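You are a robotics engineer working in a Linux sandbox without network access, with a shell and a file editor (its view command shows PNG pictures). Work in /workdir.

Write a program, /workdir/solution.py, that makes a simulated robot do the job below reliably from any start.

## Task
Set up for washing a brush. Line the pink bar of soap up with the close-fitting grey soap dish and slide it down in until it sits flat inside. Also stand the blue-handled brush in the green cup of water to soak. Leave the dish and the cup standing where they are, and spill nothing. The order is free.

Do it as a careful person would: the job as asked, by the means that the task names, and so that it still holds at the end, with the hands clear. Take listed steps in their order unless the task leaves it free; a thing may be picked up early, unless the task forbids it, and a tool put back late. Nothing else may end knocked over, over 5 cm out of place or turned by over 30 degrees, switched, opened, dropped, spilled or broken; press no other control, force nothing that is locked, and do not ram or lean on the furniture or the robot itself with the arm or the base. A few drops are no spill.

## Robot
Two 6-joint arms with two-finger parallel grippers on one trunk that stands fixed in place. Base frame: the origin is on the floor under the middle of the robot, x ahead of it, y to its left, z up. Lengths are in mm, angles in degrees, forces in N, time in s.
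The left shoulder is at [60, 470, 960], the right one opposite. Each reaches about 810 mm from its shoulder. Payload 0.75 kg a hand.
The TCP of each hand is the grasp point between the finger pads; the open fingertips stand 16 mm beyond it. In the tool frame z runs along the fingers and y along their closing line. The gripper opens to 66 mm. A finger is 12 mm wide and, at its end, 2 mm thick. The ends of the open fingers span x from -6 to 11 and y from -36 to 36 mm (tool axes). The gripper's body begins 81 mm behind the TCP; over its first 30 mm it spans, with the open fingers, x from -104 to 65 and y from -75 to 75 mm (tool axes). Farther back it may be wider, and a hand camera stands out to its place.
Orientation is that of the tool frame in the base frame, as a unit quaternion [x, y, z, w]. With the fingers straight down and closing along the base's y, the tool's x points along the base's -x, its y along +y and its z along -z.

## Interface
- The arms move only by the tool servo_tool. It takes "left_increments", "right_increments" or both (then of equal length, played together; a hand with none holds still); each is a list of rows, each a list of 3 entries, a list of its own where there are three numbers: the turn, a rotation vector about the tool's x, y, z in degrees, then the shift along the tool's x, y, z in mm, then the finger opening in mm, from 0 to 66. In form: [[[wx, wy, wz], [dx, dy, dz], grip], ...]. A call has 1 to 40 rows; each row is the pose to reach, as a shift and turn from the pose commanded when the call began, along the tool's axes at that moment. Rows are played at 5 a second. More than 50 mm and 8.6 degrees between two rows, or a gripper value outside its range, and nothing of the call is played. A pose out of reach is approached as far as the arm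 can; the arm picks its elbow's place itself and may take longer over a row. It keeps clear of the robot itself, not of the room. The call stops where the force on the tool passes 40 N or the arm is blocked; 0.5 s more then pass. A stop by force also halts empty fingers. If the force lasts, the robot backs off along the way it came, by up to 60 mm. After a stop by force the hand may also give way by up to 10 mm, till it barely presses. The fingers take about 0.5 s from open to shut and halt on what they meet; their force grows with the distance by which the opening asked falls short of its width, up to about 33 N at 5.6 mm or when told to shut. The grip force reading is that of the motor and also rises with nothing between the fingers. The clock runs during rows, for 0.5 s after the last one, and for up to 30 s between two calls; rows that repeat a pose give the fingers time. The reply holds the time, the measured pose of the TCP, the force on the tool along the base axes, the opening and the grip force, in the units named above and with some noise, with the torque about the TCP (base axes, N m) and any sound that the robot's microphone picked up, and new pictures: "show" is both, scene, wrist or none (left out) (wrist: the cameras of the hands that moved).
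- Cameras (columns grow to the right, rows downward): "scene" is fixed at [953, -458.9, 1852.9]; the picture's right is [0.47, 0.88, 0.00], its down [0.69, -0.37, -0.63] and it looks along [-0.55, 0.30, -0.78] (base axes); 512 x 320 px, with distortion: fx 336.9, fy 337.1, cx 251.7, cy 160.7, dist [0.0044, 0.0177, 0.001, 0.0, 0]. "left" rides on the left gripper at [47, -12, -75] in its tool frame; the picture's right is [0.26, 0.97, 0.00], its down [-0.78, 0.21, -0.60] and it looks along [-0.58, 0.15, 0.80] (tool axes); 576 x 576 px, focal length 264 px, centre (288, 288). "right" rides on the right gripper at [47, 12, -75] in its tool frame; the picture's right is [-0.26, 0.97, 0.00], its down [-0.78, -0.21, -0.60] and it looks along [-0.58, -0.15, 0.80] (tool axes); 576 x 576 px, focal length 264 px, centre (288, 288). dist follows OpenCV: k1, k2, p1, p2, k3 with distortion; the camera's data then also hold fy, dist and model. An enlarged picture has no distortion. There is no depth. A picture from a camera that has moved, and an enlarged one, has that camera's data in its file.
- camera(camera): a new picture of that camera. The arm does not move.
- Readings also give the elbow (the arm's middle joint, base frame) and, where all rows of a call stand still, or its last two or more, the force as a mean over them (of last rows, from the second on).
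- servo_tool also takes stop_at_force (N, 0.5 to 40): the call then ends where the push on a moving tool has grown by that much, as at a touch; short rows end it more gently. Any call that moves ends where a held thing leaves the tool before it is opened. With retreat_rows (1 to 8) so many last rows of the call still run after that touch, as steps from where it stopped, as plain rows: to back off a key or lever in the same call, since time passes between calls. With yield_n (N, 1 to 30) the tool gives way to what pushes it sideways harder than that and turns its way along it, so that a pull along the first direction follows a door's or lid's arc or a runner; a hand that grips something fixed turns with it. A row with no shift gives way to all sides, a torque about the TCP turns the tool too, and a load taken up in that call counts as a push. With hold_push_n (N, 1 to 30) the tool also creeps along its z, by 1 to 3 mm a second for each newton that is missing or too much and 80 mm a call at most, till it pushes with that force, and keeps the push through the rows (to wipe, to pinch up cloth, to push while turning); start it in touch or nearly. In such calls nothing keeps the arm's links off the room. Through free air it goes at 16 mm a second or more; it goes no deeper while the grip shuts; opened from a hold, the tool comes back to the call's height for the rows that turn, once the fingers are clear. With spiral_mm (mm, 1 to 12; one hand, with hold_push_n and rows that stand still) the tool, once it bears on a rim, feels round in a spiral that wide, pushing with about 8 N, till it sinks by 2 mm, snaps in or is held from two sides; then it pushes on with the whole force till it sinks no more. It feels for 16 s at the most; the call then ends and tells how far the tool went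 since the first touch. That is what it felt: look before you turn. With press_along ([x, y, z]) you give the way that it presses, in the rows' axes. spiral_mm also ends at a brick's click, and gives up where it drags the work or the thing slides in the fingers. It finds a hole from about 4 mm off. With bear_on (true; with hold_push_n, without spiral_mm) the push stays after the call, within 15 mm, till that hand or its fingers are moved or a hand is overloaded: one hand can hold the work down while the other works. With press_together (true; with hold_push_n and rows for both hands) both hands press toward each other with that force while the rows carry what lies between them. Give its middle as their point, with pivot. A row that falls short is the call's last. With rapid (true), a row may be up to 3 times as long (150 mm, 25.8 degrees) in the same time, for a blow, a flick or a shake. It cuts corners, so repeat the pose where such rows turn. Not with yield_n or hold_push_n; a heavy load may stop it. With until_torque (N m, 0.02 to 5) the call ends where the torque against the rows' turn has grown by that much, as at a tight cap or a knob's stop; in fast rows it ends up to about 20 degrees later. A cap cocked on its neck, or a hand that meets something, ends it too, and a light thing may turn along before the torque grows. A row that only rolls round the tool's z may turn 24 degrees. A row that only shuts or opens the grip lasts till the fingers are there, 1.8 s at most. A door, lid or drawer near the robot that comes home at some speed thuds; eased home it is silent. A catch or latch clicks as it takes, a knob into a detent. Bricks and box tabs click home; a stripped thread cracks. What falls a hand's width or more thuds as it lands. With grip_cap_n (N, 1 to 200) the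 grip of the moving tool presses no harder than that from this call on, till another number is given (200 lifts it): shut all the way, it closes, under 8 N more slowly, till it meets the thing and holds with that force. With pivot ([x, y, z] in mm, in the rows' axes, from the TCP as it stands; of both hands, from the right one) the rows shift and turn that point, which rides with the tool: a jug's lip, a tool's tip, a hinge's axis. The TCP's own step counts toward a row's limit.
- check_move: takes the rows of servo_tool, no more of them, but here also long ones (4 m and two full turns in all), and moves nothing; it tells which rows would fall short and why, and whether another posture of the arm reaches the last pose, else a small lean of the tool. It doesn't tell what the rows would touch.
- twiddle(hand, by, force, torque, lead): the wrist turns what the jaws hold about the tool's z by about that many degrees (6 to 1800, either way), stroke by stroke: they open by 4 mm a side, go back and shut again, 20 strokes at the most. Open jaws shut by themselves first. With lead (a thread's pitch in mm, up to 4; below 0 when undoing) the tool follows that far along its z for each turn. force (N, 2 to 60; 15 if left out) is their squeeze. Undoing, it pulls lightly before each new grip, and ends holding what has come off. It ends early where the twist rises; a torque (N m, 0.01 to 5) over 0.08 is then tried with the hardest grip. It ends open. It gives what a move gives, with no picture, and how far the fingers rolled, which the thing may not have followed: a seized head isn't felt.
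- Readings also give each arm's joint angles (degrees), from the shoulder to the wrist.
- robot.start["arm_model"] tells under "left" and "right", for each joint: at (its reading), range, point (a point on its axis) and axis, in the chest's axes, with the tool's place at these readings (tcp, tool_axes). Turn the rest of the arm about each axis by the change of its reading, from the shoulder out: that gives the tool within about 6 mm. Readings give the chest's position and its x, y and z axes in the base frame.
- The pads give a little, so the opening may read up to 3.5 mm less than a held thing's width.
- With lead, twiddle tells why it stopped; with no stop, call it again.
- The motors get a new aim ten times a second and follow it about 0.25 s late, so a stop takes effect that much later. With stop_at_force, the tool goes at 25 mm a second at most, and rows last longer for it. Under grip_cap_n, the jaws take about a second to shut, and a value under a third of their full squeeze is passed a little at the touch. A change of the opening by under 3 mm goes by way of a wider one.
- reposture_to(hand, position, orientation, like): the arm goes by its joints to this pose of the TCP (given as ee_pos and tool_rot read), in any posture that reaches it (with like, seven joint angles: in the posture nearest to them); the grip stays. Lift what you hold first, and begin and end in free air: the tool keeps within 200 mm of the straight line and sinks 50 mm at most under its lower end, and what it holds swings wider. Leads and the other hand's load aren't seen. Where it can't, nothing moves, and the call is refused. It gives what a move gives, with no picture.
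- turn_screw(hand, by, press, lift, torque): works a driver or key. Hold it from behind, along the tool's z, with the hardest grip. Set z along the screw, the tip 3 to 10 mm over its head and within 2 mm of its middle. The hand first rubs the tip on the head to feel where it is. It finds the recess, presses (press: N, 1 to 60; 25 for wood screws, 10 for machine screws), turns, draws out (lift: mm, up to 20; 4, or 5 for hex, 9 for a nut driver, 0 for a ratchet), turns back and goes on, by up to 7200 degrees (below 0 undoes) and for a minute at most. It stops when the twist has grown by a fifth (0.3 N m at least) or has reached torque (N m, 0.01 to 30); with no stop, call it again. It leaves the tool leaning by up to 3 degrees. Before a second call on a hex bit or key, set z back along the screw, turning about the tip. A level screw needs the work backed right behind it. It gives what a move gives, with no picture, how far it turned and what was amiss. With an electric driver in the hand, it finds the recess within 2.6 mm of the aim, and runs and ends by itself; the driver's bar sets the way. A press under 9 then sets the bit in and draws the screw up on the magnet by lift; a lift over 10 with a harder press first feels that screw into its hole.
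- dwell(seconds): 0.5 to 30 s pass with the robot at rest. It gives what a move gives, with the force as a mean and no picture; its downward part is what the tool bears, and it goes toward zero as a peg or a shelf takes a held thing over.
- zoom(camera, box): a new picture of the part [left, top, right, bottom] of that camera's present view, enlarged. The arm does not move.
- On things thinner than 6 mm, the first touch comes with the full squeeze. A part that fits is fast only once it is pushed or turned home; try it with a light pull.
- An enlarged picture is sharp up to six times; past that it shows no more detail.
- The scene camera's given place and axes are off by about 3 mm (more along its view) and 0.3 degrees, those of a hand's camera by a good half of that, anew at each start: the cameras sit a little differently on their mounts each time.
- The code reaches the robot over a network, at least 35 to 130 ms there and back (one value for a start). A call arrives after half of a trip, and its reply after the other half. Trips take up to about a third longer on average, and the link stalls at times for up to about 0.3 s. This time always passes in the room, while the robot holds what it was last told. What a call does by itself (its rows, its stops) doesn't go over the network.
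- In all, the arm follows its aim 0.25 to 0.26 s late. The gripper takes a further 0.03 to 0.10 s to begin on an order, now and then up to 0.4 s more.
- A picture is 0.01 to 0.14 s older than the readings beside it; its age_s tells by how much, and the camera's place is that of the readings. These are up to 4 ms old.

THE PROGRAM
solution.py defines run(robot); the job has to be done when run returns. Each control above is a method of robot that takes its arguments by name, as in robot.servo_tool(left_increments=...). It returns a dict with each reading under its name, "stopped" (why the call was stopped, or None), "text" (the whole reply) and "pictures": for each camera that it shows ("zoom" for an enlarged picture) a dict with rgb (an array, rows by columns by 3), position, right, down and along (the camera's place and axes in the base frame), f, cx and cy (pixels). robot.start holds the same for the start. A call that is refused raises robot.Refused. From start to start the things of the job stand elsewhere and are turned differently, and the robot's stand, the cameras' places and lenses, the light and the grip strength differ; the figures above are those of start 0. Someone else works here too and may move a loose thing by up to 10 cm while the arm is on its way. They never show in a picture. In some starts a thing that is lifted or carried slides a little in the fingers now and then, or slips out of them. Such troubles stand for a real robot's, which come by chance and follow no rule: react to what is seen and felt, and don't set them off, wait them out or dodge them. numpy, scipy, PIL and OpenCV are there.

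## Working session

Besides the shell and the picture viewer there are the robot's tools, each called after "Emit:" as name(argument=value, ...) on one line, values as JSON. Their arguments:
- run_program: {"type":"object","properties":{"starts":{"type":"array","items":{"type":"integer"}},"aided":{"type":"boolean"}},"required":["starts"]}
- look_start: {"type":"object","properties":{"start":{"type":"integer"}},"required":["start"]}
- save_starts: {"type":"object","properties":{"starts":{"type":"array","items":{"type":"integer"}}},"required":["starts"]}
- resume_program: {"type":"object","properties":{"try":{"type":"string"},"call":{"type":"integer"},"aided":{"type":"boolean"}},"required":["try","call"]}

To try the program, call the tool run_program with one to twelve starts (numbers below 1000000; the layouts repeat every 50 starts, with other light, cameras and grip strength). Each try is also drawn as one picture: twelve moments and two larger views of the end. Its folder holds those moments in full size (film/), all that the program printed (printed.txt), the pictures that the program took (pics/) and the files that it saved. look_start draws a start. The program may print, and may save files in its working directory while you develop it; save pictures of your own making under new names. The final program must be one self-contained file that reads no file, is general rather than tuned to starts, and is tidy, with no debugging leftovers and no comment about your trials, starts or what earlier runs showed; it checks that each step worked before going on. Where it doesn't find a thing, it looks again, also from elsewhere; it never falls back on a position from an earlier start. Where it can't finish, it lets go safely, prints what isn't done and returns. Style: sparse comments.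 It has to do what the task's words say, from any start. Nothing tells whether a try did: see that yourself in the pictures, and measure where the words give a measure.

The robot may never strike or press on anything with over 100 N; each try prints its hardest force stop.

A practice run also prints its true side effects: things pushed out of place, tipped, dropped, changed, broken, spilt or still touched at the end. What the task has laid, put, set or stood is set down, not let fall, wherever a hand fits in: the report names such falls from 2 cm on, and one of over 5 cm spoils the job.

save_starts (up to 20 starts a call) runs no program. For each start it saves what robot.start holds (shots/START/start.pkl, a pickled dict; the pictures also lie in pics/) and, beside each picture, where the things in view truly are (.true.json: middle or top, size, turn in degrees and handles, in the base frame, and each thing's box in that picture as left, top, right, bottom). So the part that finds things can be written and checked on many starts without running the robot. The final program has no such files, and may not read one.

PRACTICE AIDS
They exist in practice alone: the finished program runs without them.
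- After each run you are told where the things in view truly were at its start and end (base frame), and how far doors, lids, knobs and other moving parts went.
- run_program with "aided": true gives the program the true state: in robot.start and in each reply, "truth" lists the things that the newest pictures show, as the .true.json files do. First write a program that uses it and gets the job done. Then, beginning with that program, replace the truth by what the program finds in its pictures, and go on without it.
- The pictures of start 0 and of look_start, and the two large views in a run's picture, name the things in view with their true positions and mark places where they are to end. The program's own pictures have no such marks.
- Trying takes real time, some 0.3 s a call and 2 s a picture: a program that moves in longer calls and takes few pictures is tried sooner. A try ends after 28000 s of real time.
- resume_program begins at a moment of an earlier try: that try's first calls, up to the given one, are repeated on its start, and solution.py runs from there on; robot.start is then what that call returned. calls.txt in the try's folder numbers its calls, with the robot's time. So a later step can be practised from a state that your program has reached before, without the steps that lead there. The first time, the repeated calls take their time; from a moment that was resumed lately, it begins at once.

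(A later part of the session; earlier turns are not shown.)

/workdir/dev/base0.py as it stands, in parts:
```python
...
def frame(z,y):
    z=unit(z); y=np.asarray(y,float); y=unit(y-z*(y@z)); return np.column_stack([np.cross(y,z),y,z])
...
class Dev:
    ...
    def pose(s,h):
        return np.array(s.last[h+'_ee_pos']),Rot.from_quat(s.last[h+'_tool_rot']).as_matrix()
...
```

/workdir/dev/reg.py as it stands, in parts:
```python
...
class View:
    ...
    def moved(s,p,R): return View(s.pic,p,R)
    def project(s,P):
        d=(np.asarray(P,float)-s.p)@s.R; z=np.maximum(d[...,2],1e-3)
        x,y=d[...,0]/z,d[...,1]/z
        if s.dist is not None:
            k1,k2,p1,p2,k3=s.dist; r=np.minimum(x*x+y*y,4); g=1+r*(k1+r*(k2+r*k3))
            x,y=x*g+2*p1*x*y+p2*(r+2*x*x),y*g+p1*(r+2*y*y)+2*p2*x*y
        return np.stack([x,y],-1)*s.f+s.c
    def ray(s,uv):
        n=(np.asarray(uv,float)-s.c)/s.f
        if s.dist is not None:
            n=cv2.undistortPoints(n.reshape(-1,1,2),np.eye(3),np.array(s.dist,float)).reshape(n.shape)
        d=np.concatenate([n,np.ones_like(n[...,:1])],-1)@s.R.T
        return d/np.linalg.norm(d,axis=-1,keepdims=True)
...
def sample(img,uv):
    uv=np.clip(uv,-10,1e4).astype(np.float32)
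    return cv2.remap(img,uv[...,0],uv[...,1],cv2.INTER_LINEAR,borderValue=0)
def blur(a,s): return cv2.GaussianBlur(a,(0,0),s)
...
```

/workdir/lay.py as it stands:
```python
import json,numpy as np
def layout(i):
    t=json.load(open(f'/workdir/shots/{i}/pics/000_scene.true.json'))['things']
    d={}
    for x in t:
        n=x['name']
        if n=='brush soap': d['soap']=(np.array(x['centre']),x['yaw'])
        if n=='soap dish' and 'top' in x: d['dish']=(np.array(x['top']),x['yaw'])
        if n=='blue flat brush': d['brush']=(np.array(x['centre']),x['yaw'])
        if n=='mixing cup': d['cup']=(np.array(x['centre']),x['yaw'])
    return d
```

View /workdir/v.png

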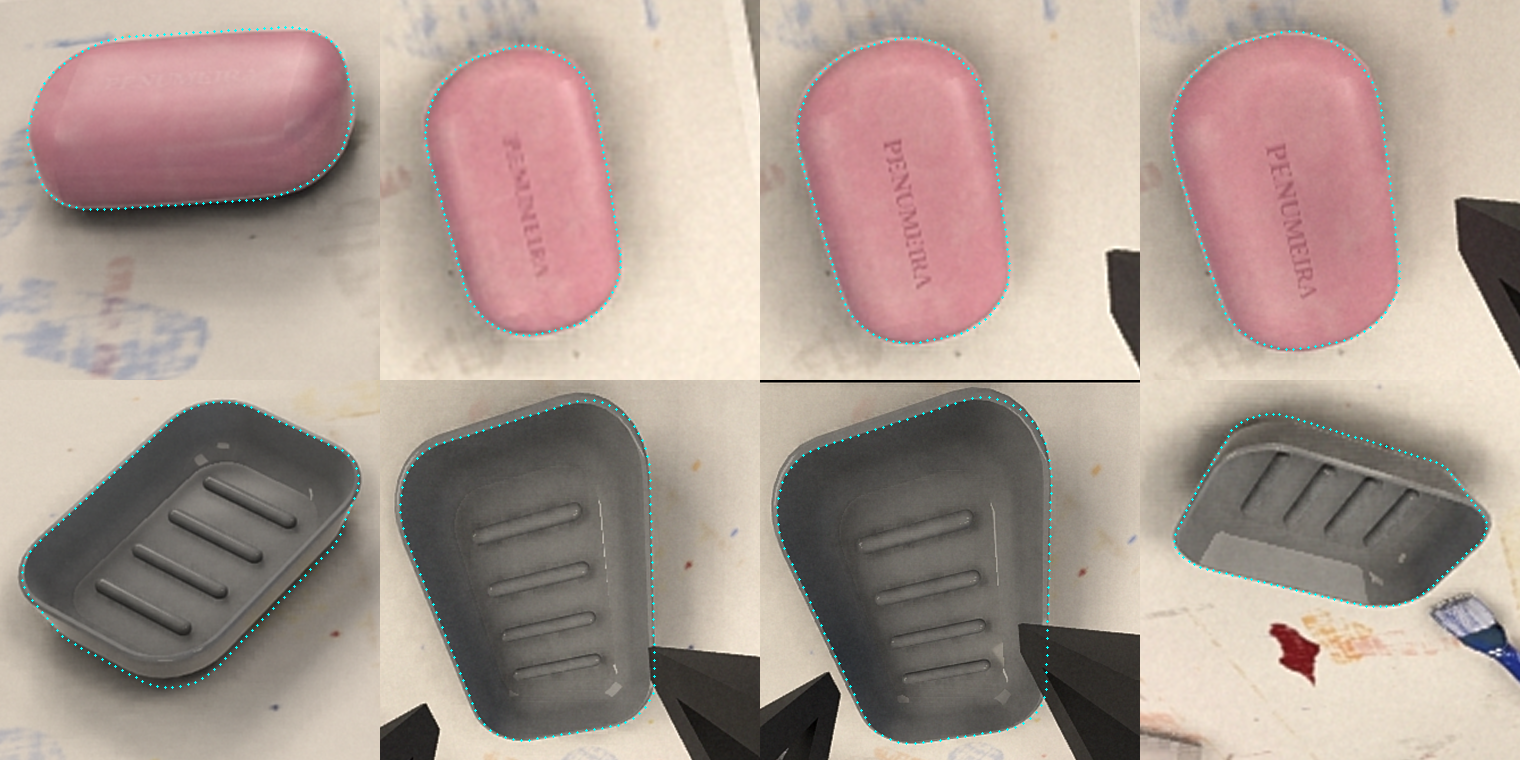

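```bash
cd /workdir && python3 - <<'E'
import pickle,cv2,numpy as np,sys
sys.path.insert(0,'dev')
from reg import *
np.set_printoptions(precision=3,suppress=True,linewidth=200)
ims=[]
for i in (2,3,5,10,12,16):
    s=pickle.load(open(f'shots/{i}/start.pkl','rb'))
    row=[]
    for h in ('right','left'):
        v=View(s['pictures'][h]); p=np.array(s[h+'_ee_pos']); R=Rot.from_quat(s[h+'_tool_rot']).as_matrix()
        print(i,h,R.T@(v.p-p),(R.T@v.R).T.ravel(),v.f)
        im=cv2.resize(v.rgb[180:310,160:420],None,fx=3,fy=3,interpolation=cv2.INTER_CUBIC)
        for x in (-6,11):
            for y in (-33,33,-36,36):
                q=(v.project(p+R@[x,y,16])-[160,180]+.5)*3-.5
                cv2.circle(im,tuple(np.round(q).astype(int)),2,(255,0,0),-1)
        row.append(im)
    ims.append(np.hstack(row))
cv2.imwrite('v.png',np.vstack(ims[:4])[...,::-1])
E
```

```text
2 right [ 47.981  13.487 -75.928] [-0.255  0.967 -0.002 -0.776 -0.206 -0.597 -0.577 -0.151  0.802] [263.8 263.8]
2 left [ 46.629 -12.734 -75.852] [ 0.257  0.966 -0.001 -0.775  0.206 -0.597 -0.577  0.154  0.802] [263.8 263.8]
3 right [ 47.901  13.232 -75.849] [-0.256  0.967 -0.001 -0.776 -0.206 -0.596 -0.576 -0.152  0.803] [263.8 263.8]
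3 left [ 46.881 -12.638 -75.704] [ 0.257  0.966 -0.002 -0.776  0.205 -0.597 -0.577  0.155  0.802] [263.8 263.8]
5 right [ 46.857  11.739 -76.041] [-0.256  0.967 -0.001 -0.775 -0.206 -0.597 -0.577 -0.153  0.802] [263.8 263.8]
5 left [ 47.63  -12.536 -75.844] [ 0.256  0.967 -0.001 -0.776  0.205 -0.597 -0.576  0.154  0.803] [263.8 263.8]
10 right [ 46.804  13.492 -75.924] [-0.256  0.967  0.001 -0.776 -0.204 -0.597 -0.577 -0.154  0.802] [263.8 263.8]
10 left [ 47.129 -13.046 -75.693] [ 0.257  0.966  0.    -0.775  0.206 -0.598 -0.578  0.153  0.802] [263.8 263.8]
12 right [ 46.733  12.031 -76.145] [-0.257  0.966  0.001 -0.776 -0.205 -0.597 -0.577 -0.154  0.802] [263.8 263.8]
12 left [ 47.63  -12.688 -75.819] [ 0.256  0.967 -0.    -0.777  0.205 -0.595 -0.575  0.153  0.804] [263.8 263.8]
16 right [ 46.158  13.337 -76.262] [-0.255  0.967  0.002 -0.775 -0.203 -0.598 -0.578 -0.154  0.801] [263.8 263.8]
16 left [ 47.156 -13.441 -75.857] [ 0.256  0.967  0.002 -0.775  0.207 -0.597 -0.578  0.151  0.802] [263.8 263.8]
```

View /workdir/v.png

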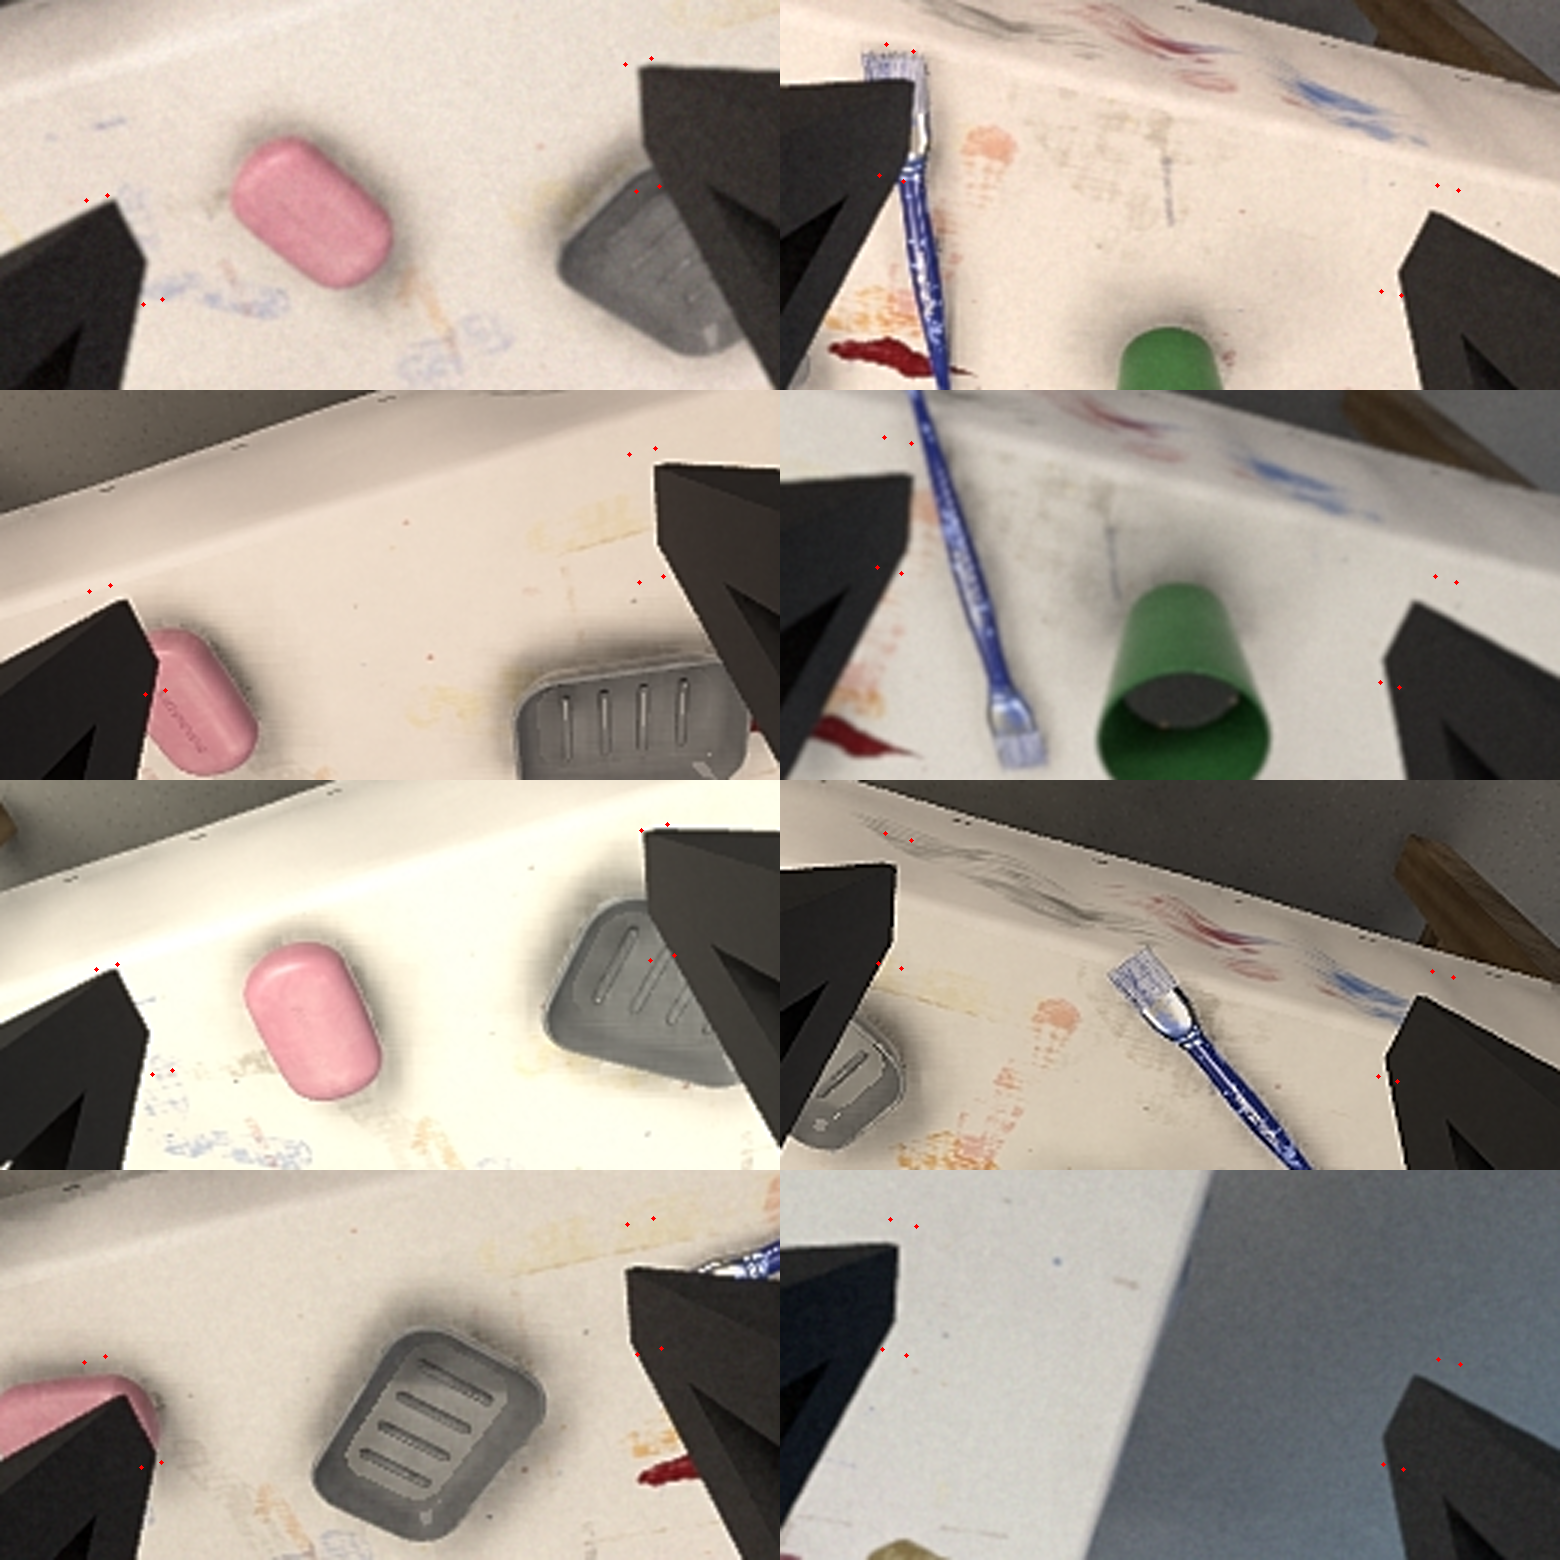

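```bash
cd /workdir && cat > dev/tips.py <<'E'
import pickle,cv2,numpy as np,sys
sys.path.insert(0,'dev')
from reg import *
np.set_printoptions(precision=2,suppress=True,linewidth=200)
T=np.array([[[165,276],[204.5,255],[211.5,274],[204,314]],[[410,215],[370,212.5],[370.5,238],[391,277]]],float)
def lines(img,T):
    g=blur(img.astype(np.float32).mean(2),0.7); out=[]
    for f in T:
        cen=f.mean(0); Ls=[]
        for a,b in zip(f[:-1],f[1:]):
            t=np.linspace(.2,.8,12)[:,None]; p=a+(b-a)*t; d=(b-a)/np.linalg.norm(b-a); n=np.array([d[1],-d[0]]); n*=np.sign(n@(p.mean(0)-cen))
            s=np.arange(-9,9.01,.25); pr=sample(g,p[:,None]+s[None,:,None]*n); gr=pr[:,4:]-pr[:,:-4]
            k=gr.argmax(1)
            if gr.max(1).min()<22: return None
            e=p+s[2:-2][k][:,None]*n
            c=e.mean(0); v=np.linalg.svd(e-c)[2][1]
            if np.abs((e-c)@v).max()>0.8: return None
            Ls.append((c,v))
        X=lambda l,m:np.linalg.solve([l[1],m[1]],[l[0]@l[1],m[0]@m[1]])
        A,B=X(Ls[0],Ls[1]),X(Ls[1],Ls[2]); u=lambda v:v/np.linalg.norm(v)
        out.append([A+40*u(Ls[0][0]-A),A,B,B+40*u(Ls[2][0]-B)])
    return np.array(out)
for h in ('right','left'):
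    res=[];M=[]
    for i in range(50):
        s=pickle.load(open(f'shots/{i}/start.pkl','rb')); im=s['pictures'][h]['rgb']
        v=View(s['pictures'][h]); p=np.array(s[h+'_ee_pos']); R=Rot.from_quat(s[h+'_tool_rot']).as_matrix()
        if h=='left': im=im[:,::-1]
        t=lines(im,T)
        if t is not None: t=lines(im,t)
        if t is not None: res.append(t); M.append(R.T@(v.p-p))
    res=np.array(res); M=np.array(M); print(h,len(res),res.mean(0).reshape(-1,2).tolist(),res.std(0).ravel(),M.mean(0),M.std(0))
    c=res[:,:,1:3].mean((1,2)); print(np.corrcoef(np.c_[c,M].T)[:2,2:])
    m=res.mean(0)
    if h=='left': m[...,0]=575-m[...,0]
    vv=v.moved(M.mean(0),R.T@v.R)
    for f,sg in zip(m,(-1,1) if h=='right' else (1,-1)):
        d=vv.ray(f); print('on y',(vv.p+d*((33*sg-vv.p[1])/d[:,1:2]))[1:3].tolist()); print('on z',np.round(vv.p+d*((16-vv.p[2])/d[:,2:]),2).tolist())
E
python3 dev/tips.py
```

```text
right 13 [[165.06278028051946, 268.8855407875545], [200.16215288534275, 249.711490591397], [211.2071322122585, 271.0509781649618], [203.40688862906077, 310.28195635867576], [410.858648116577, 209.17695497487313], [370.95002182721515, 206.54342483994785], [372.8325761815268, 233.2053050107907], [391.752300625058, 268.44447004451143]] [2.68 1.92 2.46 1.81 2.35 1.55 2.49 1.57 2.59 2.72 2.56 2.24 2.51 2.19 2.89 2.27] [ 47.08  12.31 -76.1 ] [0.7  0.82 0.17]
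[[ 0.23 -0.02  0.14]
 [-0.13  0.48  0.45]]
on y [[8.348538031707939, -33.0, 14.423921973631593], [-1.7802767946313693, -33.0, 14.391173022575956]]
on z [[3.2, -51.82, 16.0], [7.67, -33.79, 16.0], [-2.65, -33.81, 16.0], [-21.76, -46.48, 16.0]]
on y [[6.809058650604513, 33.0, 18.861470266139648], [-4.205190621780318, 33.0, 19.161908770763304]]
on z [[3.44, 46.04, 16.0], [8.02, 32.38, 16.0], [-2.5, 32.31, 16.0], [-20.44, 38.76, 16.0]]
left 12 [[164.7506742535122, 267.98260390462485], [199.95843600349585, 249.00616441534999], [211.12827268316596, 270.44788207221853], [203.24628502337305, 309.66253308668774], [411.9655060861594, 208.20033394018006], [372.0701596152344, 205.32454442281661], [373.8088091211286, 232.00638167267846], [392.612370224027, 267.3087589140503]] [3.32 1.63 3.17 1.76 2.79 1.83 3.   1.79 1.93 1.55 1.92 1.37 2.   1.61 2.15 1.6 ] [ 47.23 -12.66 -75.76] [0.37 0.4  0.12]
[[ 0.09 -0.22 -0.14]
 [ 0.04 -0.28 -0.23]]
on y [[8.239583039369542, 33.0, 15.699779365509585], [-2.043922057033626, 33.0, 15.690123728599161]]
on z [[3.79, 51.07, 16.0], [8.11, 33.15, 16.0], [-2.21, 33.15, 16.0], [-21.18, 45.82, 16.0]]
on y [[8.702725837764234, -33.0, 15.284826636203917], [-1.891668620114558, -33.0, 15.70216013771811]]
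on z [[3.72, -46.75, 16.0], [8.4, -33.16, 16.0], [-2.05, -33.07, 16.0], [-19.91, -39.47, 16.0]]
```

```bash
mkdir -p /workdir/src && cd /workdir && cat > src/a_geom.py <<'E'
"""Lay the bar of soap in its dish and stand the blue brush in the cup of water.

Enlarged scene pictures give a map of the paint marks on the table. Matching a hand's
picture to that map tells where the hand truly is; fitting outlines tells where the things are.
Lengths are in mm, angles in degrees, poses are 4 x 4 matrices in the base frame.
"""
from functools import cached_property

import cv2
import numpy as np
from scipy.optimize import least_squares
from scipy.spatial.transform import Rotation

TABLE = 860.0
UP = np.array([0.0, 0.0, 1.0])
norm, inv = np.linalg.norm, np.linalg.inv


class Setback(Exception):
    """A step did not work and has to be tried afresh."""


# ---------------------------------------------------------------- geometry

def turn(axis, degrees):
    a = np.radians(degrees)
    i, j = {"x": (1, 2), "y": (2, 0), "z": (0, 1)}[axis]
    T = np.broadcast_to(np.eye(4), np.shape(a) + (4, 4)).copy()
    T[..., i, i] = T[..., j, j] = np.cos(a)
    T[..., j, i], T[..., i, j] = np.sin(a), -np.sin(a)
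    return T


def shift(*xyz):
    p = np.asarray(xyz[0] if len(xyz) == 1 else xyz, float)
    T = np.broadcast_to(np.eye(4), p.shape[:-1] + (4, 4)).copy()
    T[..., :3, 3] = p
    return T


def carry(T, points):
    return points @ np.swapaxes(T[..., :3, :3], -1, -2) + T[..., None, :3, 3]


def nudge(T, change):
    """Turn T about its own origin by change[:3] and shift it by change[3:], in base axes."""
    change = np.asarray(change, float)
    turned = Rotation.from_rotvec(change[..., :3].reshape(-1, 3), degrees=True).as_matrix()
    out = shift(T[..., :3, 3] + change[..., 3:])
    out[..., :3, :3] = turned.reshape(change.shape[:-1] + (3, 3)) @ T[..., :3, :3]
    return out


def change_between(A, B):
    turned = Rotation.from_matrix(B[:3, :3] @ A[:3, :3].T).as_rotvec(degrees=True)
    return np.r_[turned, B[:3, 3] - A[:3, 3]]


def angle(a, b):
    cos = (a * b).sum(-1) / (norm(a, axis=-1) * norm(b, axis=-1))
    return np.degrees(np.arccos(np.clip(cos, -1, 1)))


def heading(v):
    return np.degrees(np.arctan2(v[..., 1], v[..., 0]))


def rounded_box(a, b, radius, z):
    t = (np.arange(48) + 0.5) * np.pi / 24
    return np.column_stack([(a - radius) * np.sign(np.cos(t)) + radius * np.cos(t),
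                            (b - radius) * np.sign(np.sin(t)) + radius * np.sin(t), 0 * t + z])


def finger_points(gap, side):
    """Corners of one finger in the tool frame, from its tip backward."""
    return np.array([[3 + s * (5.2 + 0.2 * d), side * (gap / 2 + t * (2 + 0.42 * d)), 16 - d]
                     for d in (0, 12, 25, 45, 70) for s in (-1, 1) for t in (0, 1)])


E
cat > src/b_view.py <<'E'
# ---------------------------------------------------------------- pictures

def blur(image, sigma):
    return cv2.GaussianBlur(image, (0, 0), sigma)


def sample(image, uv):
    uv = np.clip(uv, -10, 1e4).astype(np.float32)
    if uv.ndim == 2:
        return sample(image, uv[None])[0]
    return cv2.remap(image, uv[..., 0], uv[..., 1], cv2.INTER_LINEAR, borderValue=0)


def morph(mask, operation, size):
    disc = cv2.getStructuringElement(cv2.MORPH_ELLIPSE, (size, size))
    return cv2.morphologyEx(mask.astype(np.uint8), operation, disc)


def peak_offset(before, at, after):
    return np.clip(0.5 * (before - after) / np.minimum(before - 2 * at + after, -1e-9), -1, 1)


class View:
    """A picture with its camera's pose; `hidden` marks the pixels that the hand covers."""

    def __init__(self, picture):
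        self.rgb = picture["rgb"].astype(np.float32)
        self.pose = shift(picture["position"])
        axes = np.column_stack([picture["right"], picture["down"], picture["along"]])
        self.pose[:3, :3] = Rotation.from_matrix(axes).as_matrix()
        self.focal = np.array([picture["f"], picture.get("fy", picture["f"])])
        self.centre = np.array([picture["cx"], picture["cy"]]) - 0.5
        self.dist = picture.get("dist")
        self.size = np.array(self.rgb.shape[1::-1])
        self.hidden = np.zeros(self.rgb.shape[:2], np.uint8)

    def project(self, points):
        d = (points - self.pose[:3, 3]) @ self.pose[:3, :3]
        x, y = np.moveaxis(d[..., :2] / np.maximum(d[..., 2:], 1.0), -1, 0)
        if self.dist is not None:
            k1, k2, p1, p2, k3 = self.dist
            r = np.minimum(x * x + y * y, 2)
            gain = 1 + r * (k1 + r * (k2 + r * k3))
            x, y = (x * gain + 2 * p1 * x * y + p2 * (r + 2 * x * x),
                    y * gain + 2 * p2 * x * y + p1 * (r + 2 * y * y))
        return np.stack([x, y], -1) * self.focal + self.centre

    def on_plane(self, uv, z):
        n = (np.asarray(uv, float) - self.centre) / self.focal
        if self.dist is not None:
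            n = cv2.undistortPoints(n.reshape(-1, 1, 2), np.eye(3), np.array(self.dist, float)).reshape(n.shape)
        d = np.concatenate([n, np.ones_like(n[..., :1])], -1) @ self.pose[:3, :3].T
        return self.pose[:3, 3] + d * (z - self.pose[2, 3]) / np.minimum(d[..., 2:], -1e-3)

    def mm_per_pixel(self, points):
        return np.maximum((points - self.pose[:3, 3]) @ self.pose[:3, 2], 1.0) / self.focal[0]

    def shows(self, uv):
        inside = ((uv > 2) & (uv < self.size - 3)).all(-1)
        return inside & (sample(self.hidden, uv) == 0)

    def fill(self, points):
        mask = np.zeros_like(self.hidden)
        hull = cv2.convexHull(np.clip(self.project(points), -3000, 3000).round().astype(np.int32))
        return cv2.fillConvexPoly(mask, hull, 1)

    def hide(self, points):
        self.hidden |= morph(self.fill(points), cv2.MORPH_DILATE, 7)

    @cached_property
    def tone(self):
        """Red, green and blue as shares of the white table's."""
        pixels = self.rgb.reshape(-1, 3)[::7]
        level = pixels.min(1)
        white = np.median(pixels[level >= 0.8 * np.percentile(level, 97)], 0)
        return cv2.split((blur(self.rgb, 0.8) + 2) / (white + 2))

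    @cached_property
    def table(self):
        """The pixels within the table's outline."""
        bright = morph(np.minimum.reduce(self.tone) > 0.7, cv2.MORPH_OPEN, 5)
        count, labels, stats, _ = cv2.connectedComponentsWithStats(bright)
        mask = np.zeros_like(bright)
        if count > 1:
            areas = np.r_[0, stats[1:, cv2.CC_STAT_AREA]]
            points = cv2.findNonZero((areas > 0.1 * areas.max())[labels].astype(np.uint8))
            cv2.fillConvexPoly(mask, cv2.convexHull(points), 1)
        return mask


E
cat > src/c_things.py <<'E'
# ---------------------------------------------------------------- things

LYING = np.array([0, 0, 60, 60, 60, 0.0])


def outline(view, points, count=100):
    """Evenly spaced points of a convex body's outline, as weights on `points`, with normals."""
    uv = view.project(points)
    a = cv2.convexHull(uv.astype(np.float32), returnPoints=False)[:, 0]
    b = np.roll(a, -1)
    lengths = norm(uv[b] - uv[a], axis=1) + 1e-9
    run = np.r_[0, np.cumsum(lengths)]
    at = (np.arange(count) + 0.5) * run[-1] / count
    k = np.searchsorted(run, at) - 1
    a, b = a[k], b[k]
    depth = view.mm_per_pixel(points)
    t = (at - run[k]) / lengths[k]
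    t = t * depth[a] / (t * depth[a] + (1 - t) * depth[b])
    weights = np.zeros((count, len(points)))
    weights[np.arange(count), a] = 1 - t
    weights[np.arange(count), b] += t
    normals = (uv[b] - uv[a])[:, ::-1] * [1, -1] / lengths[k, None]
    return weights, normals * np.sign(((uv[a] - uv[a].mean(0)) * normals).sum())


def find_edges(image, uv, normals, reach):
    """Where `image` falls most steeply along each normal, and by how much."""
    steps = np.arange(-np.ceil(reach) - 2, np.ceil(reach) + 2.1, 0.5)
    profile = sample(image, uv[:, None] + steps[:, None] * normals[:, None])
    fall, steps = profile[:, :-4] - profile[:, 4:], steps[2:-2]
    k = 1 + (fall * np.exp(-0.4 * (steps / reach) ** 2))[:, 1:-1].argmax(1)
    i = np.arange(len(uv))
    offset = steps[k] + 0.5 * peak_offset(fall[i, k - 1], fall[i, k], fall[i, k + 1])
    return uv + offset[:, None] * normals, fall[i, k]


class Thing:
    """A thing known by its colour and convex outline; `pose` is where it was last seen."""
    least_edge = 0.04
    yaws = (0, 45, 90, 135)

    def __init__(self):
        self.pose = None

    def reliable(self, points):
        return np.ones(len(points), bool)

    def fit(self, views, guess, freedom=LYING, reaches=(8, 4, 2, 1.5)):
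        """Move `guess`, with the leeway `freedom`, onto the edges in the views.

        Returns the pose, the share of its visible outline that lies on edges, and the share visible.
        """
        free = np.flatnonzero(freedom)
        images = [self.contrast(*view.tone) for view in views]

        def posed(x):
            change = np.zeros(6)
            change[free] = x
            return nudge(guess, change)

        def misses(x):
            T = posed(x)
            return np.concatenate([((view.project(carry(T, local)) - edge) * normal).sum(1) / slack
                                   for view, local, edge, normal, slack in found])

        x = np.zeros(len(free))
        for reach in reaches:
            found, visible = [], 0
            for view, image in zip(views, images):
                weights, normals = outline(view, carry(posed(x), self.points))
                local = weights @ self.points
                points = carry(posed(x), local)
                uv, scale = view.project(points), view.mm_per_pixel(points)
                edges, strength = find_edges(image, uv, normals, np.clip(reach / np.median(scale), 2, 40))
                seen = view.shows(uv) & view.shows(edges) & self.reliable(local)
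                good = seen & (strength > self.least_edge)
                visible += seen.sum()
                found.append((view, local[good], edges[good], normals[good],
                              np.maximum(0.6, 0.3 / scale[good]) * max(1, reach / 2.5)))
            if sum(len(item[1]) for item in found) < 12:
                return guess, 0.0, visible / (100 * len(views))
            x = least_squares(lambda x: np.r_[misses(x), x / freedom[free]], x,
                              loss="soft_l1" if reach > 4 else "cauchy", f_scale=1.5, max_nfev=15).x
        return posed(x), (np.abs(misses(x)) < 2.5).sum() / visible, visible / (100 * len(views))

    def coloured_share(self, view, T):
        inside = (view.fill(carry(T, self.points)) > 0) & (view.hidden == 0)
        return self.colour(*view.tone)[inside].mean() if inside.sum() > 20 else 0.0

    def blobs(self, view):
        """Patches of the thing's colour and of about its size, as points at its height."""
        mask = self.colour(*view.tone) & (view.hidden == 0) & (morph(view.table, cv2.MORPH_DILATE, self.overhang) > 0)
        mask = morph(morph(mask, cv2.MORPH_CLOSE, 5), cv2.MORPH_OPEN, self.grain)
        found = []
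        for contour in cv2.findContours(mask, cv2.RETR_EXTERNAL, cv2.CHAIN_APPROX_NONE)[0]:
            points = view.on_plane(contour[:, 0], TABLE + self.height)
            area = cv2.contourArea(cv2.convexHull(points[:, :2].astype(np.float32)))
            middle = (points.max(0) + points.min(0)) / 2
            if 0.2 < area / self.area < 5 and 150 < middle[0] < 800 and abs(middle[1]) < 700:
                found.append((abs(np.log(area / self.area)), middle, points))
        return [item[1:] for item in sorted(found, key=lambda item: item[0])]

    def guesses(self, middle, points):
        return [shift(middle[0], middle[1], TABLE + self.rest) @ turn("z", yaw) for yaw in self.yaws]

    def merit(self, view, T, support):
        return min(support, self.coloured_share(view, T) + 0.2)

    def detect(self, view, near=None, within=170):
        """The best match of the thing resting on the table: its pose and merit."""
        best = None, 0.0
        blobs = [b for b in self.blobs(view) if near is None or norm(b[0][:2] - near[:2]) < within]
        for blob in blobs[:4]:
            for guess in self.guesses(*blob):
                T, support, visible = self.fit([view], guess, reaches=(16, 10, 5, 2.5, 1.5))
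                merit = self.merit(view, T, support) * min(1, visible / 0.35)
                if merit > best[1]:
                    best = T, merit
        return best


class Soap(Thing):
    """Origin at its middle, x along its length."""
    name, height, rest, area, grain, overhang = "soap", 15, 15, 5000, 3, 15
    points = np.vstack([rounded_box(43 - inset, 27.4 - inset, 22 - inset, z * side)
                        for inset, z in ((0, 2.5), (0.7, 6), (2.2, 9), (4.8, 11.8), (8.5, 13.8), (14, 15))
                        for side in (-1, 1)])

    @staticmethod
    def contrast(r, g, b):
        return np.clip((r - g) / (r + g + 0.15), 0, 0.22)

    @staticmethod
    def colour(r, g, b):
        return (r > 1.13 * g) & (r < 2.3 * g) & (b > 0.95 * g) & (b < 1.05 * r) & (r > 0.3)


class Dish(Thing):
    """Origin on the table, x along its length. Its foot merges with its shadow, so only the rim counts."""
    name, height, rest, area, grain, overhang = "dish", 20, 0, 11000, 7, 1
    points = np.vstack([rounded_box(61, 43.5, 23, 23.6), rounded_box(49, 31.5, 14, 0)])

    def reliable(self, points):
        return points[:, 2] > 22

    @staticmethod
    def contrast(r, g, b):
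        return -(r + g + b) / 6

    @staticmethod
    def colour(r, g, b):
        return (g > 0.13) & (g < 0.68) & (np.abs(r - g) < 0.16 * g) & (np.abs(b - g) < 0.25 * g)


class Cup(Thing):
    """Origin on the table."""
    name, height, rest, area, grain, overhang = "cup", 50, 0, 8000, 3, 41
    points = np.vstack([rounded_box(36.7, 36.7, 36.7, 99.5), rounded_box(28, 28, 28, 0)])
    yaws = (0,)

    @staticmethod
    def contrast(r, g, b):
        return np.clip((g - (r + b) / 2) / (g + 0.1), 0, 0.3) - 0.3 * r

    @staticmethod
    def colour(r, g, b):
        return (g > 1.25 * r) & (g > 1.2 * b) & (g > 0.06)

    def merit(self, view, T, support):
        return min(support, self.coloured_share(view, T) + 0.5)


class Brush(Thing):
    """Origin on its axis, x toward the bristles. The outline is that of the blue handle."""
    name, height, rest, area, grain, overhang = "brush", 7, 6.5, 1900, 1, 15
    END, NECK, TIP = -93, 64, 119
    points = np.array([[x, r * np.cos(t), 0.84 * r * np.sin(t)]
                       for x, r in ((END, 1.5), (END + 2, 2.8), (-50, 5), (-20, 6.5), (10, 7.3), (NECK, 5.8))
                       for t in np.arange(16) * np.pi / 8])
    head = np.array([[x, y, 0.0] for x in range(80, 116, 5) for y in (-8, -4, 0, 4, 8)])

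    @staticmethod
    def contrast(r, g, b):
        return np.clip((b - r) / (b + r + 0.1), 0, 0.4) * 0.5 - 0.25 * r

    @staticmethod
    def colour(r, g, b):
        return (b > 1.45 * r) & (b > 1.3 * g) & (r < 0.55) & (b > 0.12)

    def guesses(self, middle, points):
        centre = points.mean(0)
        along = np.linalg.svd(points - centre, full_matrices=False)[2][0]
        found = []
        for way in (along, -along):
            s = (points - centre) @ way
            for origin in {round((s.min() - self.END) / 12) * 12, round((s.max() - self.NECK) / 12) * 12}:
                x, y, _ = centre + origin * way
                found.append(shift(x, y, TABLE + self.rest) @ turn("z", heading(way)))
        return found

    def merit(self, view, T, support):
        uv = view.project(carry(T, self.head))
        uv = uv[view.shows(uv)]
        bare = 0.0
        if len(uv):
            r, g, b = (sample(channel, uv) for channel in view.tone)
            bare = ((r > 0.75) & (b < 1.07 * r)).mean()
        return min(support, self.coloured_share(view, T) + 0.35) - 0.4 * bare


E
cat src/a_geom.py src/b_view.py src/c_things.py > dev/perc.py
cat > dev/t3.py <<'E'
import sys,pickle,time; sys.path.insert(0,'dev'); sys.path.insert(0,'.')
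from perc import *
from lay import layout
TH=[Soap(),Dish(),Cup(),Brush()]
for i in range(50):
    s=pickle.load(open(f'shots/{i}/start.pkl','rb')); v=View(s['pictures']['scene']); L=layout(i); out=f'{i:2d} '
    for th in TH:
        t0=time.time(); B=th.blobs(v); tr=L[th.name]
        rank=[k for k,b in enumerate(B) if norm(b[0][:2]-tr[0][:2])<60]
        T,m=th.detect(v)
        e=(norm(T[:2,3]-tr[0][:2]),(heading(T[:3,0])-tr[1]+(180 if th.name=='brush' else 90))%(360 if th.name=='brush' else 180)-(180 if th.name=='brush' else 90)) if T is not None else (999,0)
        out+=f'| {th.name} n{len(B)} r{rank[:1]} m{m:.2f} e{e[0]:4.0f} {e[1] if th.name!="cup" else 0:4.0f} {time.time()-t0:.1f}s '
    print(out)
E
python3 dev/t3.py
```

```text
 0 | soap n2 r[0] m1.00 e   4    1 0.2s | dish n2 r[] m0.30 e  76  -13 0.1s | cup n1 r[0] m1.00 e   7    0 0.0s | brush n1 r[0] m0.69 e   6    0 0.1s 
 1 | soap n2 r[0] m1.00 e   7    1 0.2s | dish n1 r[0] m0.75 e   7    0 0.1s | cup n1 r[0] m1.00 e   9    0 0.0s | brush n0 r[] m0.00 e 999    0 0.0s 
 2 | soap n1 r[0] m1.00 e   3    0 0.1s | dish n2 r[0] m0.99 e   2   -1 0.1s | cup n1 r[0] m1.00 e   2    0 0.0s | brush n1 r[0] m0.92 e   2   -0 0.0s 
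 3 | soap n2 r[0] m1.00 e   4   -1 0.1s | dish n1 r[0] m0.73 e   6    0 0.1s | cup n1 r[0] m1.00 e   6    0 0.0s | brush n1 r[0] m0.79 e  22  178 0.1s 
 4 | soap n1 r[0] m1.00 e   5    1 0.1s | dish n1 r[0] m0.89 e   5    1 0.1s | cup n1 r[0] m1.00 e   5    0 0.0s | brush n1 r[0] m0.97 e   4   -0 0.0s 
 5 | soap n2 r[0] m0.92 e   3    0 0.1s | dish n1 r[0] m0.99 e   2    1 0.1s | cup n1 r[0] m1.00 e   3    0 0.0s | brush n2 r[0] m0.80 e  20    1 0.1s 
 6 | soap n1 r[0] m1.00 e   6    4 0.1s | dish n1 r[0] m0.90 e   6    1 0.1s | cup n1 r[0] m1.00 e   4    0 0.0s | brush n1 r[0] m0.71 e  64 -174 0.1s 
 7 | soap n2 r[0] m1.00 e  12    0 0.2s | dish n1 r[0] m1.00 e  17    1 0.1s | cup n1 r[0] m1.00 e  22    0 0.0s | brush n2 r[0] m0.83 e  38    0 0.1s 
 8 | soap n2 r[0] m1.00 e   2    2 0.2s | dish n1 r[0] m0.79 e   2    0 0.1s | cup n1 r[0] m1.00 e   3    0 0.0s | brush n2 r[0] m0.86 e  27    1 0.1s 
 9 | soap n2 r[0] m1.00 e   5    2 0.2s | dish n1 r[0] m1.00 e   3    0 0.1s | cup n1 r[0] m1.00 e   4    0 0.0s | brush n1 r[0] m0.91 e   3   -1 0.1s 
10 | soap n2 r[0] m1.00 e   5   -0 0.2s | dish n1 r[0] m1.00 e   6   -0 0.1s | cup n1 r[0] m1.00 e   4    0 0.0s | brush n1 r[0] m0.93 e  13    1 0.1s 
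11 | soap n1 r[0] m1.00 e   3   -1 0.1s | dish n2 r[0] m0.72 e   2    0 0.2s | cup n1 r[0] m1.00 e   2    0 0.0s | brush n1 r[0] m0.87 e   8   -1 0.1s 
12 | soap n3 r[0] m1.00 e   7   -1 0.3s | dish n1 r[0] m0.83 e   8   -0 0.1s | cup n1 r[0] m1.00 e  11    0 0.0s | brush n1 r[0] m0.52 e  82    0 0.1s 
13 | soap n2 r[0] m1.00 e   6   -0 0.2s | dish n3 r[1] m0.77 e   7   -0 0.2s | cup n1 r[0] m1.00 e   9    0 0.0s | brush n1 r[0] m0.83 e  12    0 0.1s 
14 | soap n2 r[0] m1.00 e   4   -0 0.2s | dish n1 r[0] m0.99 e   4   -0 0.1s | cup n1 r[0] m1.00 e   4    0 0.0s | brush n1 r[0] m0.72 e  22    0 0.0s 
15 | soap n3 r[0] m1.00 e   6   -1 0.3s | dish n1 r[0] m1.00 e   9    0 0.1s | cup n1 r[0] m1.00 e  16    0 0.0s | brush n1 r[0] m0.97 e   9    1 0.0s 
16 | soap n3 r[0] m1.00 e   2   -1 0.3s | dish n2 r[0] m0.94 e   3   -0 0.2s | cup n1 r[0] m1.00 e   5    0 0.0s | brush n1 r[0] m0.67 e   9    1 0.1s 
17 | soap n1 r[0] m1.00 e   5   -2 0.1s | dish n2 r[0] m1.00 e   4    0 0.2s | cup n1 r[0] m1.00 e   5    0 0.0s | brush n2 r[0] m0.90 e   4   -1 0.1s 
18 | soap n1 r[0] m1.00 e   9   -1 0.1s | dish n1 r[0] m0.89 e   8    2 0.1s | cup n1 r[0] m1.00 e   7    0 0.0s | brush n1 r[0] m0.92 e   7   -1 0.0s 
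19 | soap n1 r[0] m1.00 e  11   -2 0.1s | dish n2 r[0] m0.95 e   9   -1 0.1s | cup n1 r[0] m1.00 e   9    0 0.0s | brush n1 r[0] m0.94 e  11    1 0.0s 
20 | soap n3 r[0] m1.00 e   2    1 0.3s | dish n3 r[0] m0.78 e   2    1 0.1s | cup n1 r[0] m1.00 e   2    0 0.0s | brush n1 r[0] m0.58 e   3    1 0.1s 
21 | soap n2 r[0] m1.00 e   2   -0 0.1s | dish n3 r[0] m0.99 e   2    0 0.1s | cup n1 r[0] m1.00 e   2    0 0.0s | brush n2 r[0] m0.94 e   8   -0 0.1s 
22 | soap n3 r[0] m1.00 e   6    1 0.3s | dish n3 r[0] m0.85 e   6    1 0.2s | cup n1 r[0] m1.00 e  10    0 0.0s | brush n0 r[] m0.00 e 999    0 0.0s 
23 | soap n2 r[0] m1.00 e   4    0 0.2s | dish n1 r[] m0.44 e 561  -72 0.1s | cup n1 r[0] m1.00 e   2    0 0.0s | brush n1 r[0] m0.60 e   7    0 0.1s 
24 | soap n1 r[0] m1.00 e   2    4 0.1s | dish n1 r[0] m0.82 e   4   -1 0.1s | cup n1 r[0] m1.00 e   6    0 0.0s | brush n1 r[0] m0.86 e   3    2 0.1s 
25 | soap n2 r[0] m0.91 e   6   -1 0.2s | dish n1 r[0] m0.81 e   7    1 0.1s | cup n1 r[0] m1.00 e   5    0 0.0s | brush n2 r[0] m0.68 e  40 -172 0.1s 
26 | soap n1 r[0] m1.00 e   6    0 0.1s | dish n2 r[0] m1.00 e   6    1 0.2s | cup n1 r[0] m1.00 e   1    0 0.0s | brush n1 r[0] m0.88 e   3    1 0.1s 
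27 | soap n2 r[0] m1.00 e   3   -1 0.2s | dish n4 r[0] m0.80 e   2    0 0.2s | cup n1 r[0] m1.00 e   5    0 0.0s | brush n1 r[0] m0.72 e   3   -1 0.1s 
28 | soap n2 r[0] m1.00 e   8   -5 0.2s | dish n1 r[0] m0.83 e   6    1 0.1s | cup n1 r[0] m1.00 e   6    0 0.0s | brush n1 r[0] m0.74 e   4    0 0.1s 
29 | soap n2 r[0] m1.00 e  14   -1 0.2s | dish n1 r[0] m0.85 e  11   -1 0.1s | cup n1 r[0] m0.94 e   9    0 0.0s | brush n1 r[0] m0.72 e   9   -0 0.1s 
30 | soap n3 r[0] m1.00 e  13    2 0.3s | dish n1 r[0] m1.00 e  12    0 0.1s | cup n1 r[0] m1.00 e  12    0 0.0s | brush n1 r[0] m0.72 e  15    0 0.1s 
31 | soap n1 r[0] m1.00 e   6   -0 0.1s | dish n1 r[0] m1.00 e  10   -1 0.1s | cup n1 r[0] m1.00 e   8    0 0.0s | brush n1 r[0] m0.60 e   4   -1 0.0s 
32 | soap n3 r[0] m1.00 e   6    0 0.3s | dish n1 r[0] m1.00 e   7   -1 0.1s | cup n1 r[0] m1.00 e   3    0 0.0s | brush n1 r[0] m0.63 e  18    1 0.1s 
33 | soap n2 r[0] m1.00 e   3    0 0.2s | dish n1 r[0] m0.74 e   2    0 0.1s | cup n1 r[0] m1.00 e   3    0 0.0s | brush n1 r[0] m0.79 e  21    1 0.1s 
34 | soap n1 r[0] m1.00 e   2   -1 0.1s | dish n2 r[0] m0.95 e   2   -0 0.2s | cup n1 r[0] m0.99 e   2    0 0.0s | brush n1 r[0] m0.91 e   5    1 0.1s 
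35 | soap n3 r[0] m1.00 e   1    1 0.3s | dish n1 r[0] m0.88 e   1    1 0.1s | cup n1 r[0] m1.00 e   2    0 0.0s | brush n1 r[0] m0.82 e  17   -0 0.0s 
36 | soap n2 r[0] m1.00 e   0    1 0.2s | dish n1 r[0] m0.77 e   3   -0 0.1s | cup n1 r[0] m1.00 e   4    0 0.0s | brush n1 r[0] m0.86 e  18    0 0.0s 
37 | soap n1 r[0] m1.00 e   6   -0 0.1s | dish n1 r[0] m0.91 e   7   -0 0.1s | cup n1 r[0] m1.00 e  11    0 0.0s | brush n1 r[0] m0.68 e   4   -1 0.1s 
38 | soap n1 r[0] m1.00 e   4   -0 0.1s | dish n2 r[0] m0.78 e   2   -0 0.2s | cup n1 r[0] m1.00 e   2    0 0.0s | brush n1 r[0] m0.84 e   2    0 0.1s 
39 | soap n1 r[0] m1.00 e  13   -2 0.1s | dish n1 r[0] m0.67 e  14   -0 0.1s | cup n1 r[0] m0.94 e  12    0 0.0s | brush n1 r[0] m1.00 e  15    0 0.1s 
40 | soap n1 r[0] m1.00 e   4    4 0.1s | dish n2 r[0] m0.95 e   5   -0 0.2s | cup n1 r[0] m1.00 e   3    0 0.0s | brush n1 r[0] m0.80 e   7    2 0.1s 
41 | soap n2 r[0] m1.00 e   6   -1 0.2s | dish n1 r[0] m0.80 e   8    0 0.1s | cup n1 r[0] m1.00 e  10    0 0.0s | brush n1 r[0] m0.86 e  15    0 0.1s 
42 | soap n1 r[0] m1.00 e   4   -1 0.1s | dish n2 r[0] m1.00 e   3    1 0.2s | cup n1 r[0] m1.00 e   3    0 0.0s | brush n2 r[0] m0.84 e  10   -0 0.1s 
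43 | soap n2 r[0] m1.00 e   2    2 0.2s | dish n1 r[0] m0.74 e   3    0 0.1s | cup n1 r[0] m1.00 e   4    0 0.0s | brush n1 r[0] m0.84 e   5    1 0.0s 
44 | soap n1 r[0] m1.00 e   8   -1 0.1s | dish n5 r[0] m0.73 e   6   -1 0.4s | cup n1 r[0] m0.87 e   4    0 0.0s | brush n2 r[0] m0.71 e   5   -1 0.1s 
45 | soap n1 r[0] m1.00 e  12   -1 0.1s | dish n1 r[0] m0.91 e  13    0 0.1s | cup n1 r[0] m1.00 e   8    0 0.0s | brush n1 r[0] m0.86 e  12    3 0.1s 
46 | soap n2 r[0] m0.96 e   3   -1 0.2s | dish n1 r[0] m0.88 e   4    0 0.1s | cup n1 r[0] m1.00 e   4    0 0.0s | brush n0 r[] m0.00 e 999    0 0.0s 
47 | soap n2 r[0] m1.00 e   7    0 0.2s | dish n2 r[0] m0.88 e   6   -0 0.2s | cup n1 r[0] m1.00 e   7    0 0.0s | brush n1 r[0] m0.93 e   5    1 0.1s 
48 | soap n2 r[0] m1.00 e   5    1 0.2s | dish n1 r[0] m0.80 e   6   -0 0.1s | cup n1 r[0] m1.00 e  11    0 0.0s | brush n1 r[0] m0.99 e   9   -0 0.0s 
49 | soap n1 r[0] m1.00 e  17   -1 0.1s | dish n2 r[0] m0.99 e  16   -1 0.1s | cup n1 r[0] m1.00 e  12    0 0.0s | brush n1 r[0] m0.76 e  17   -2 0.0s 
```

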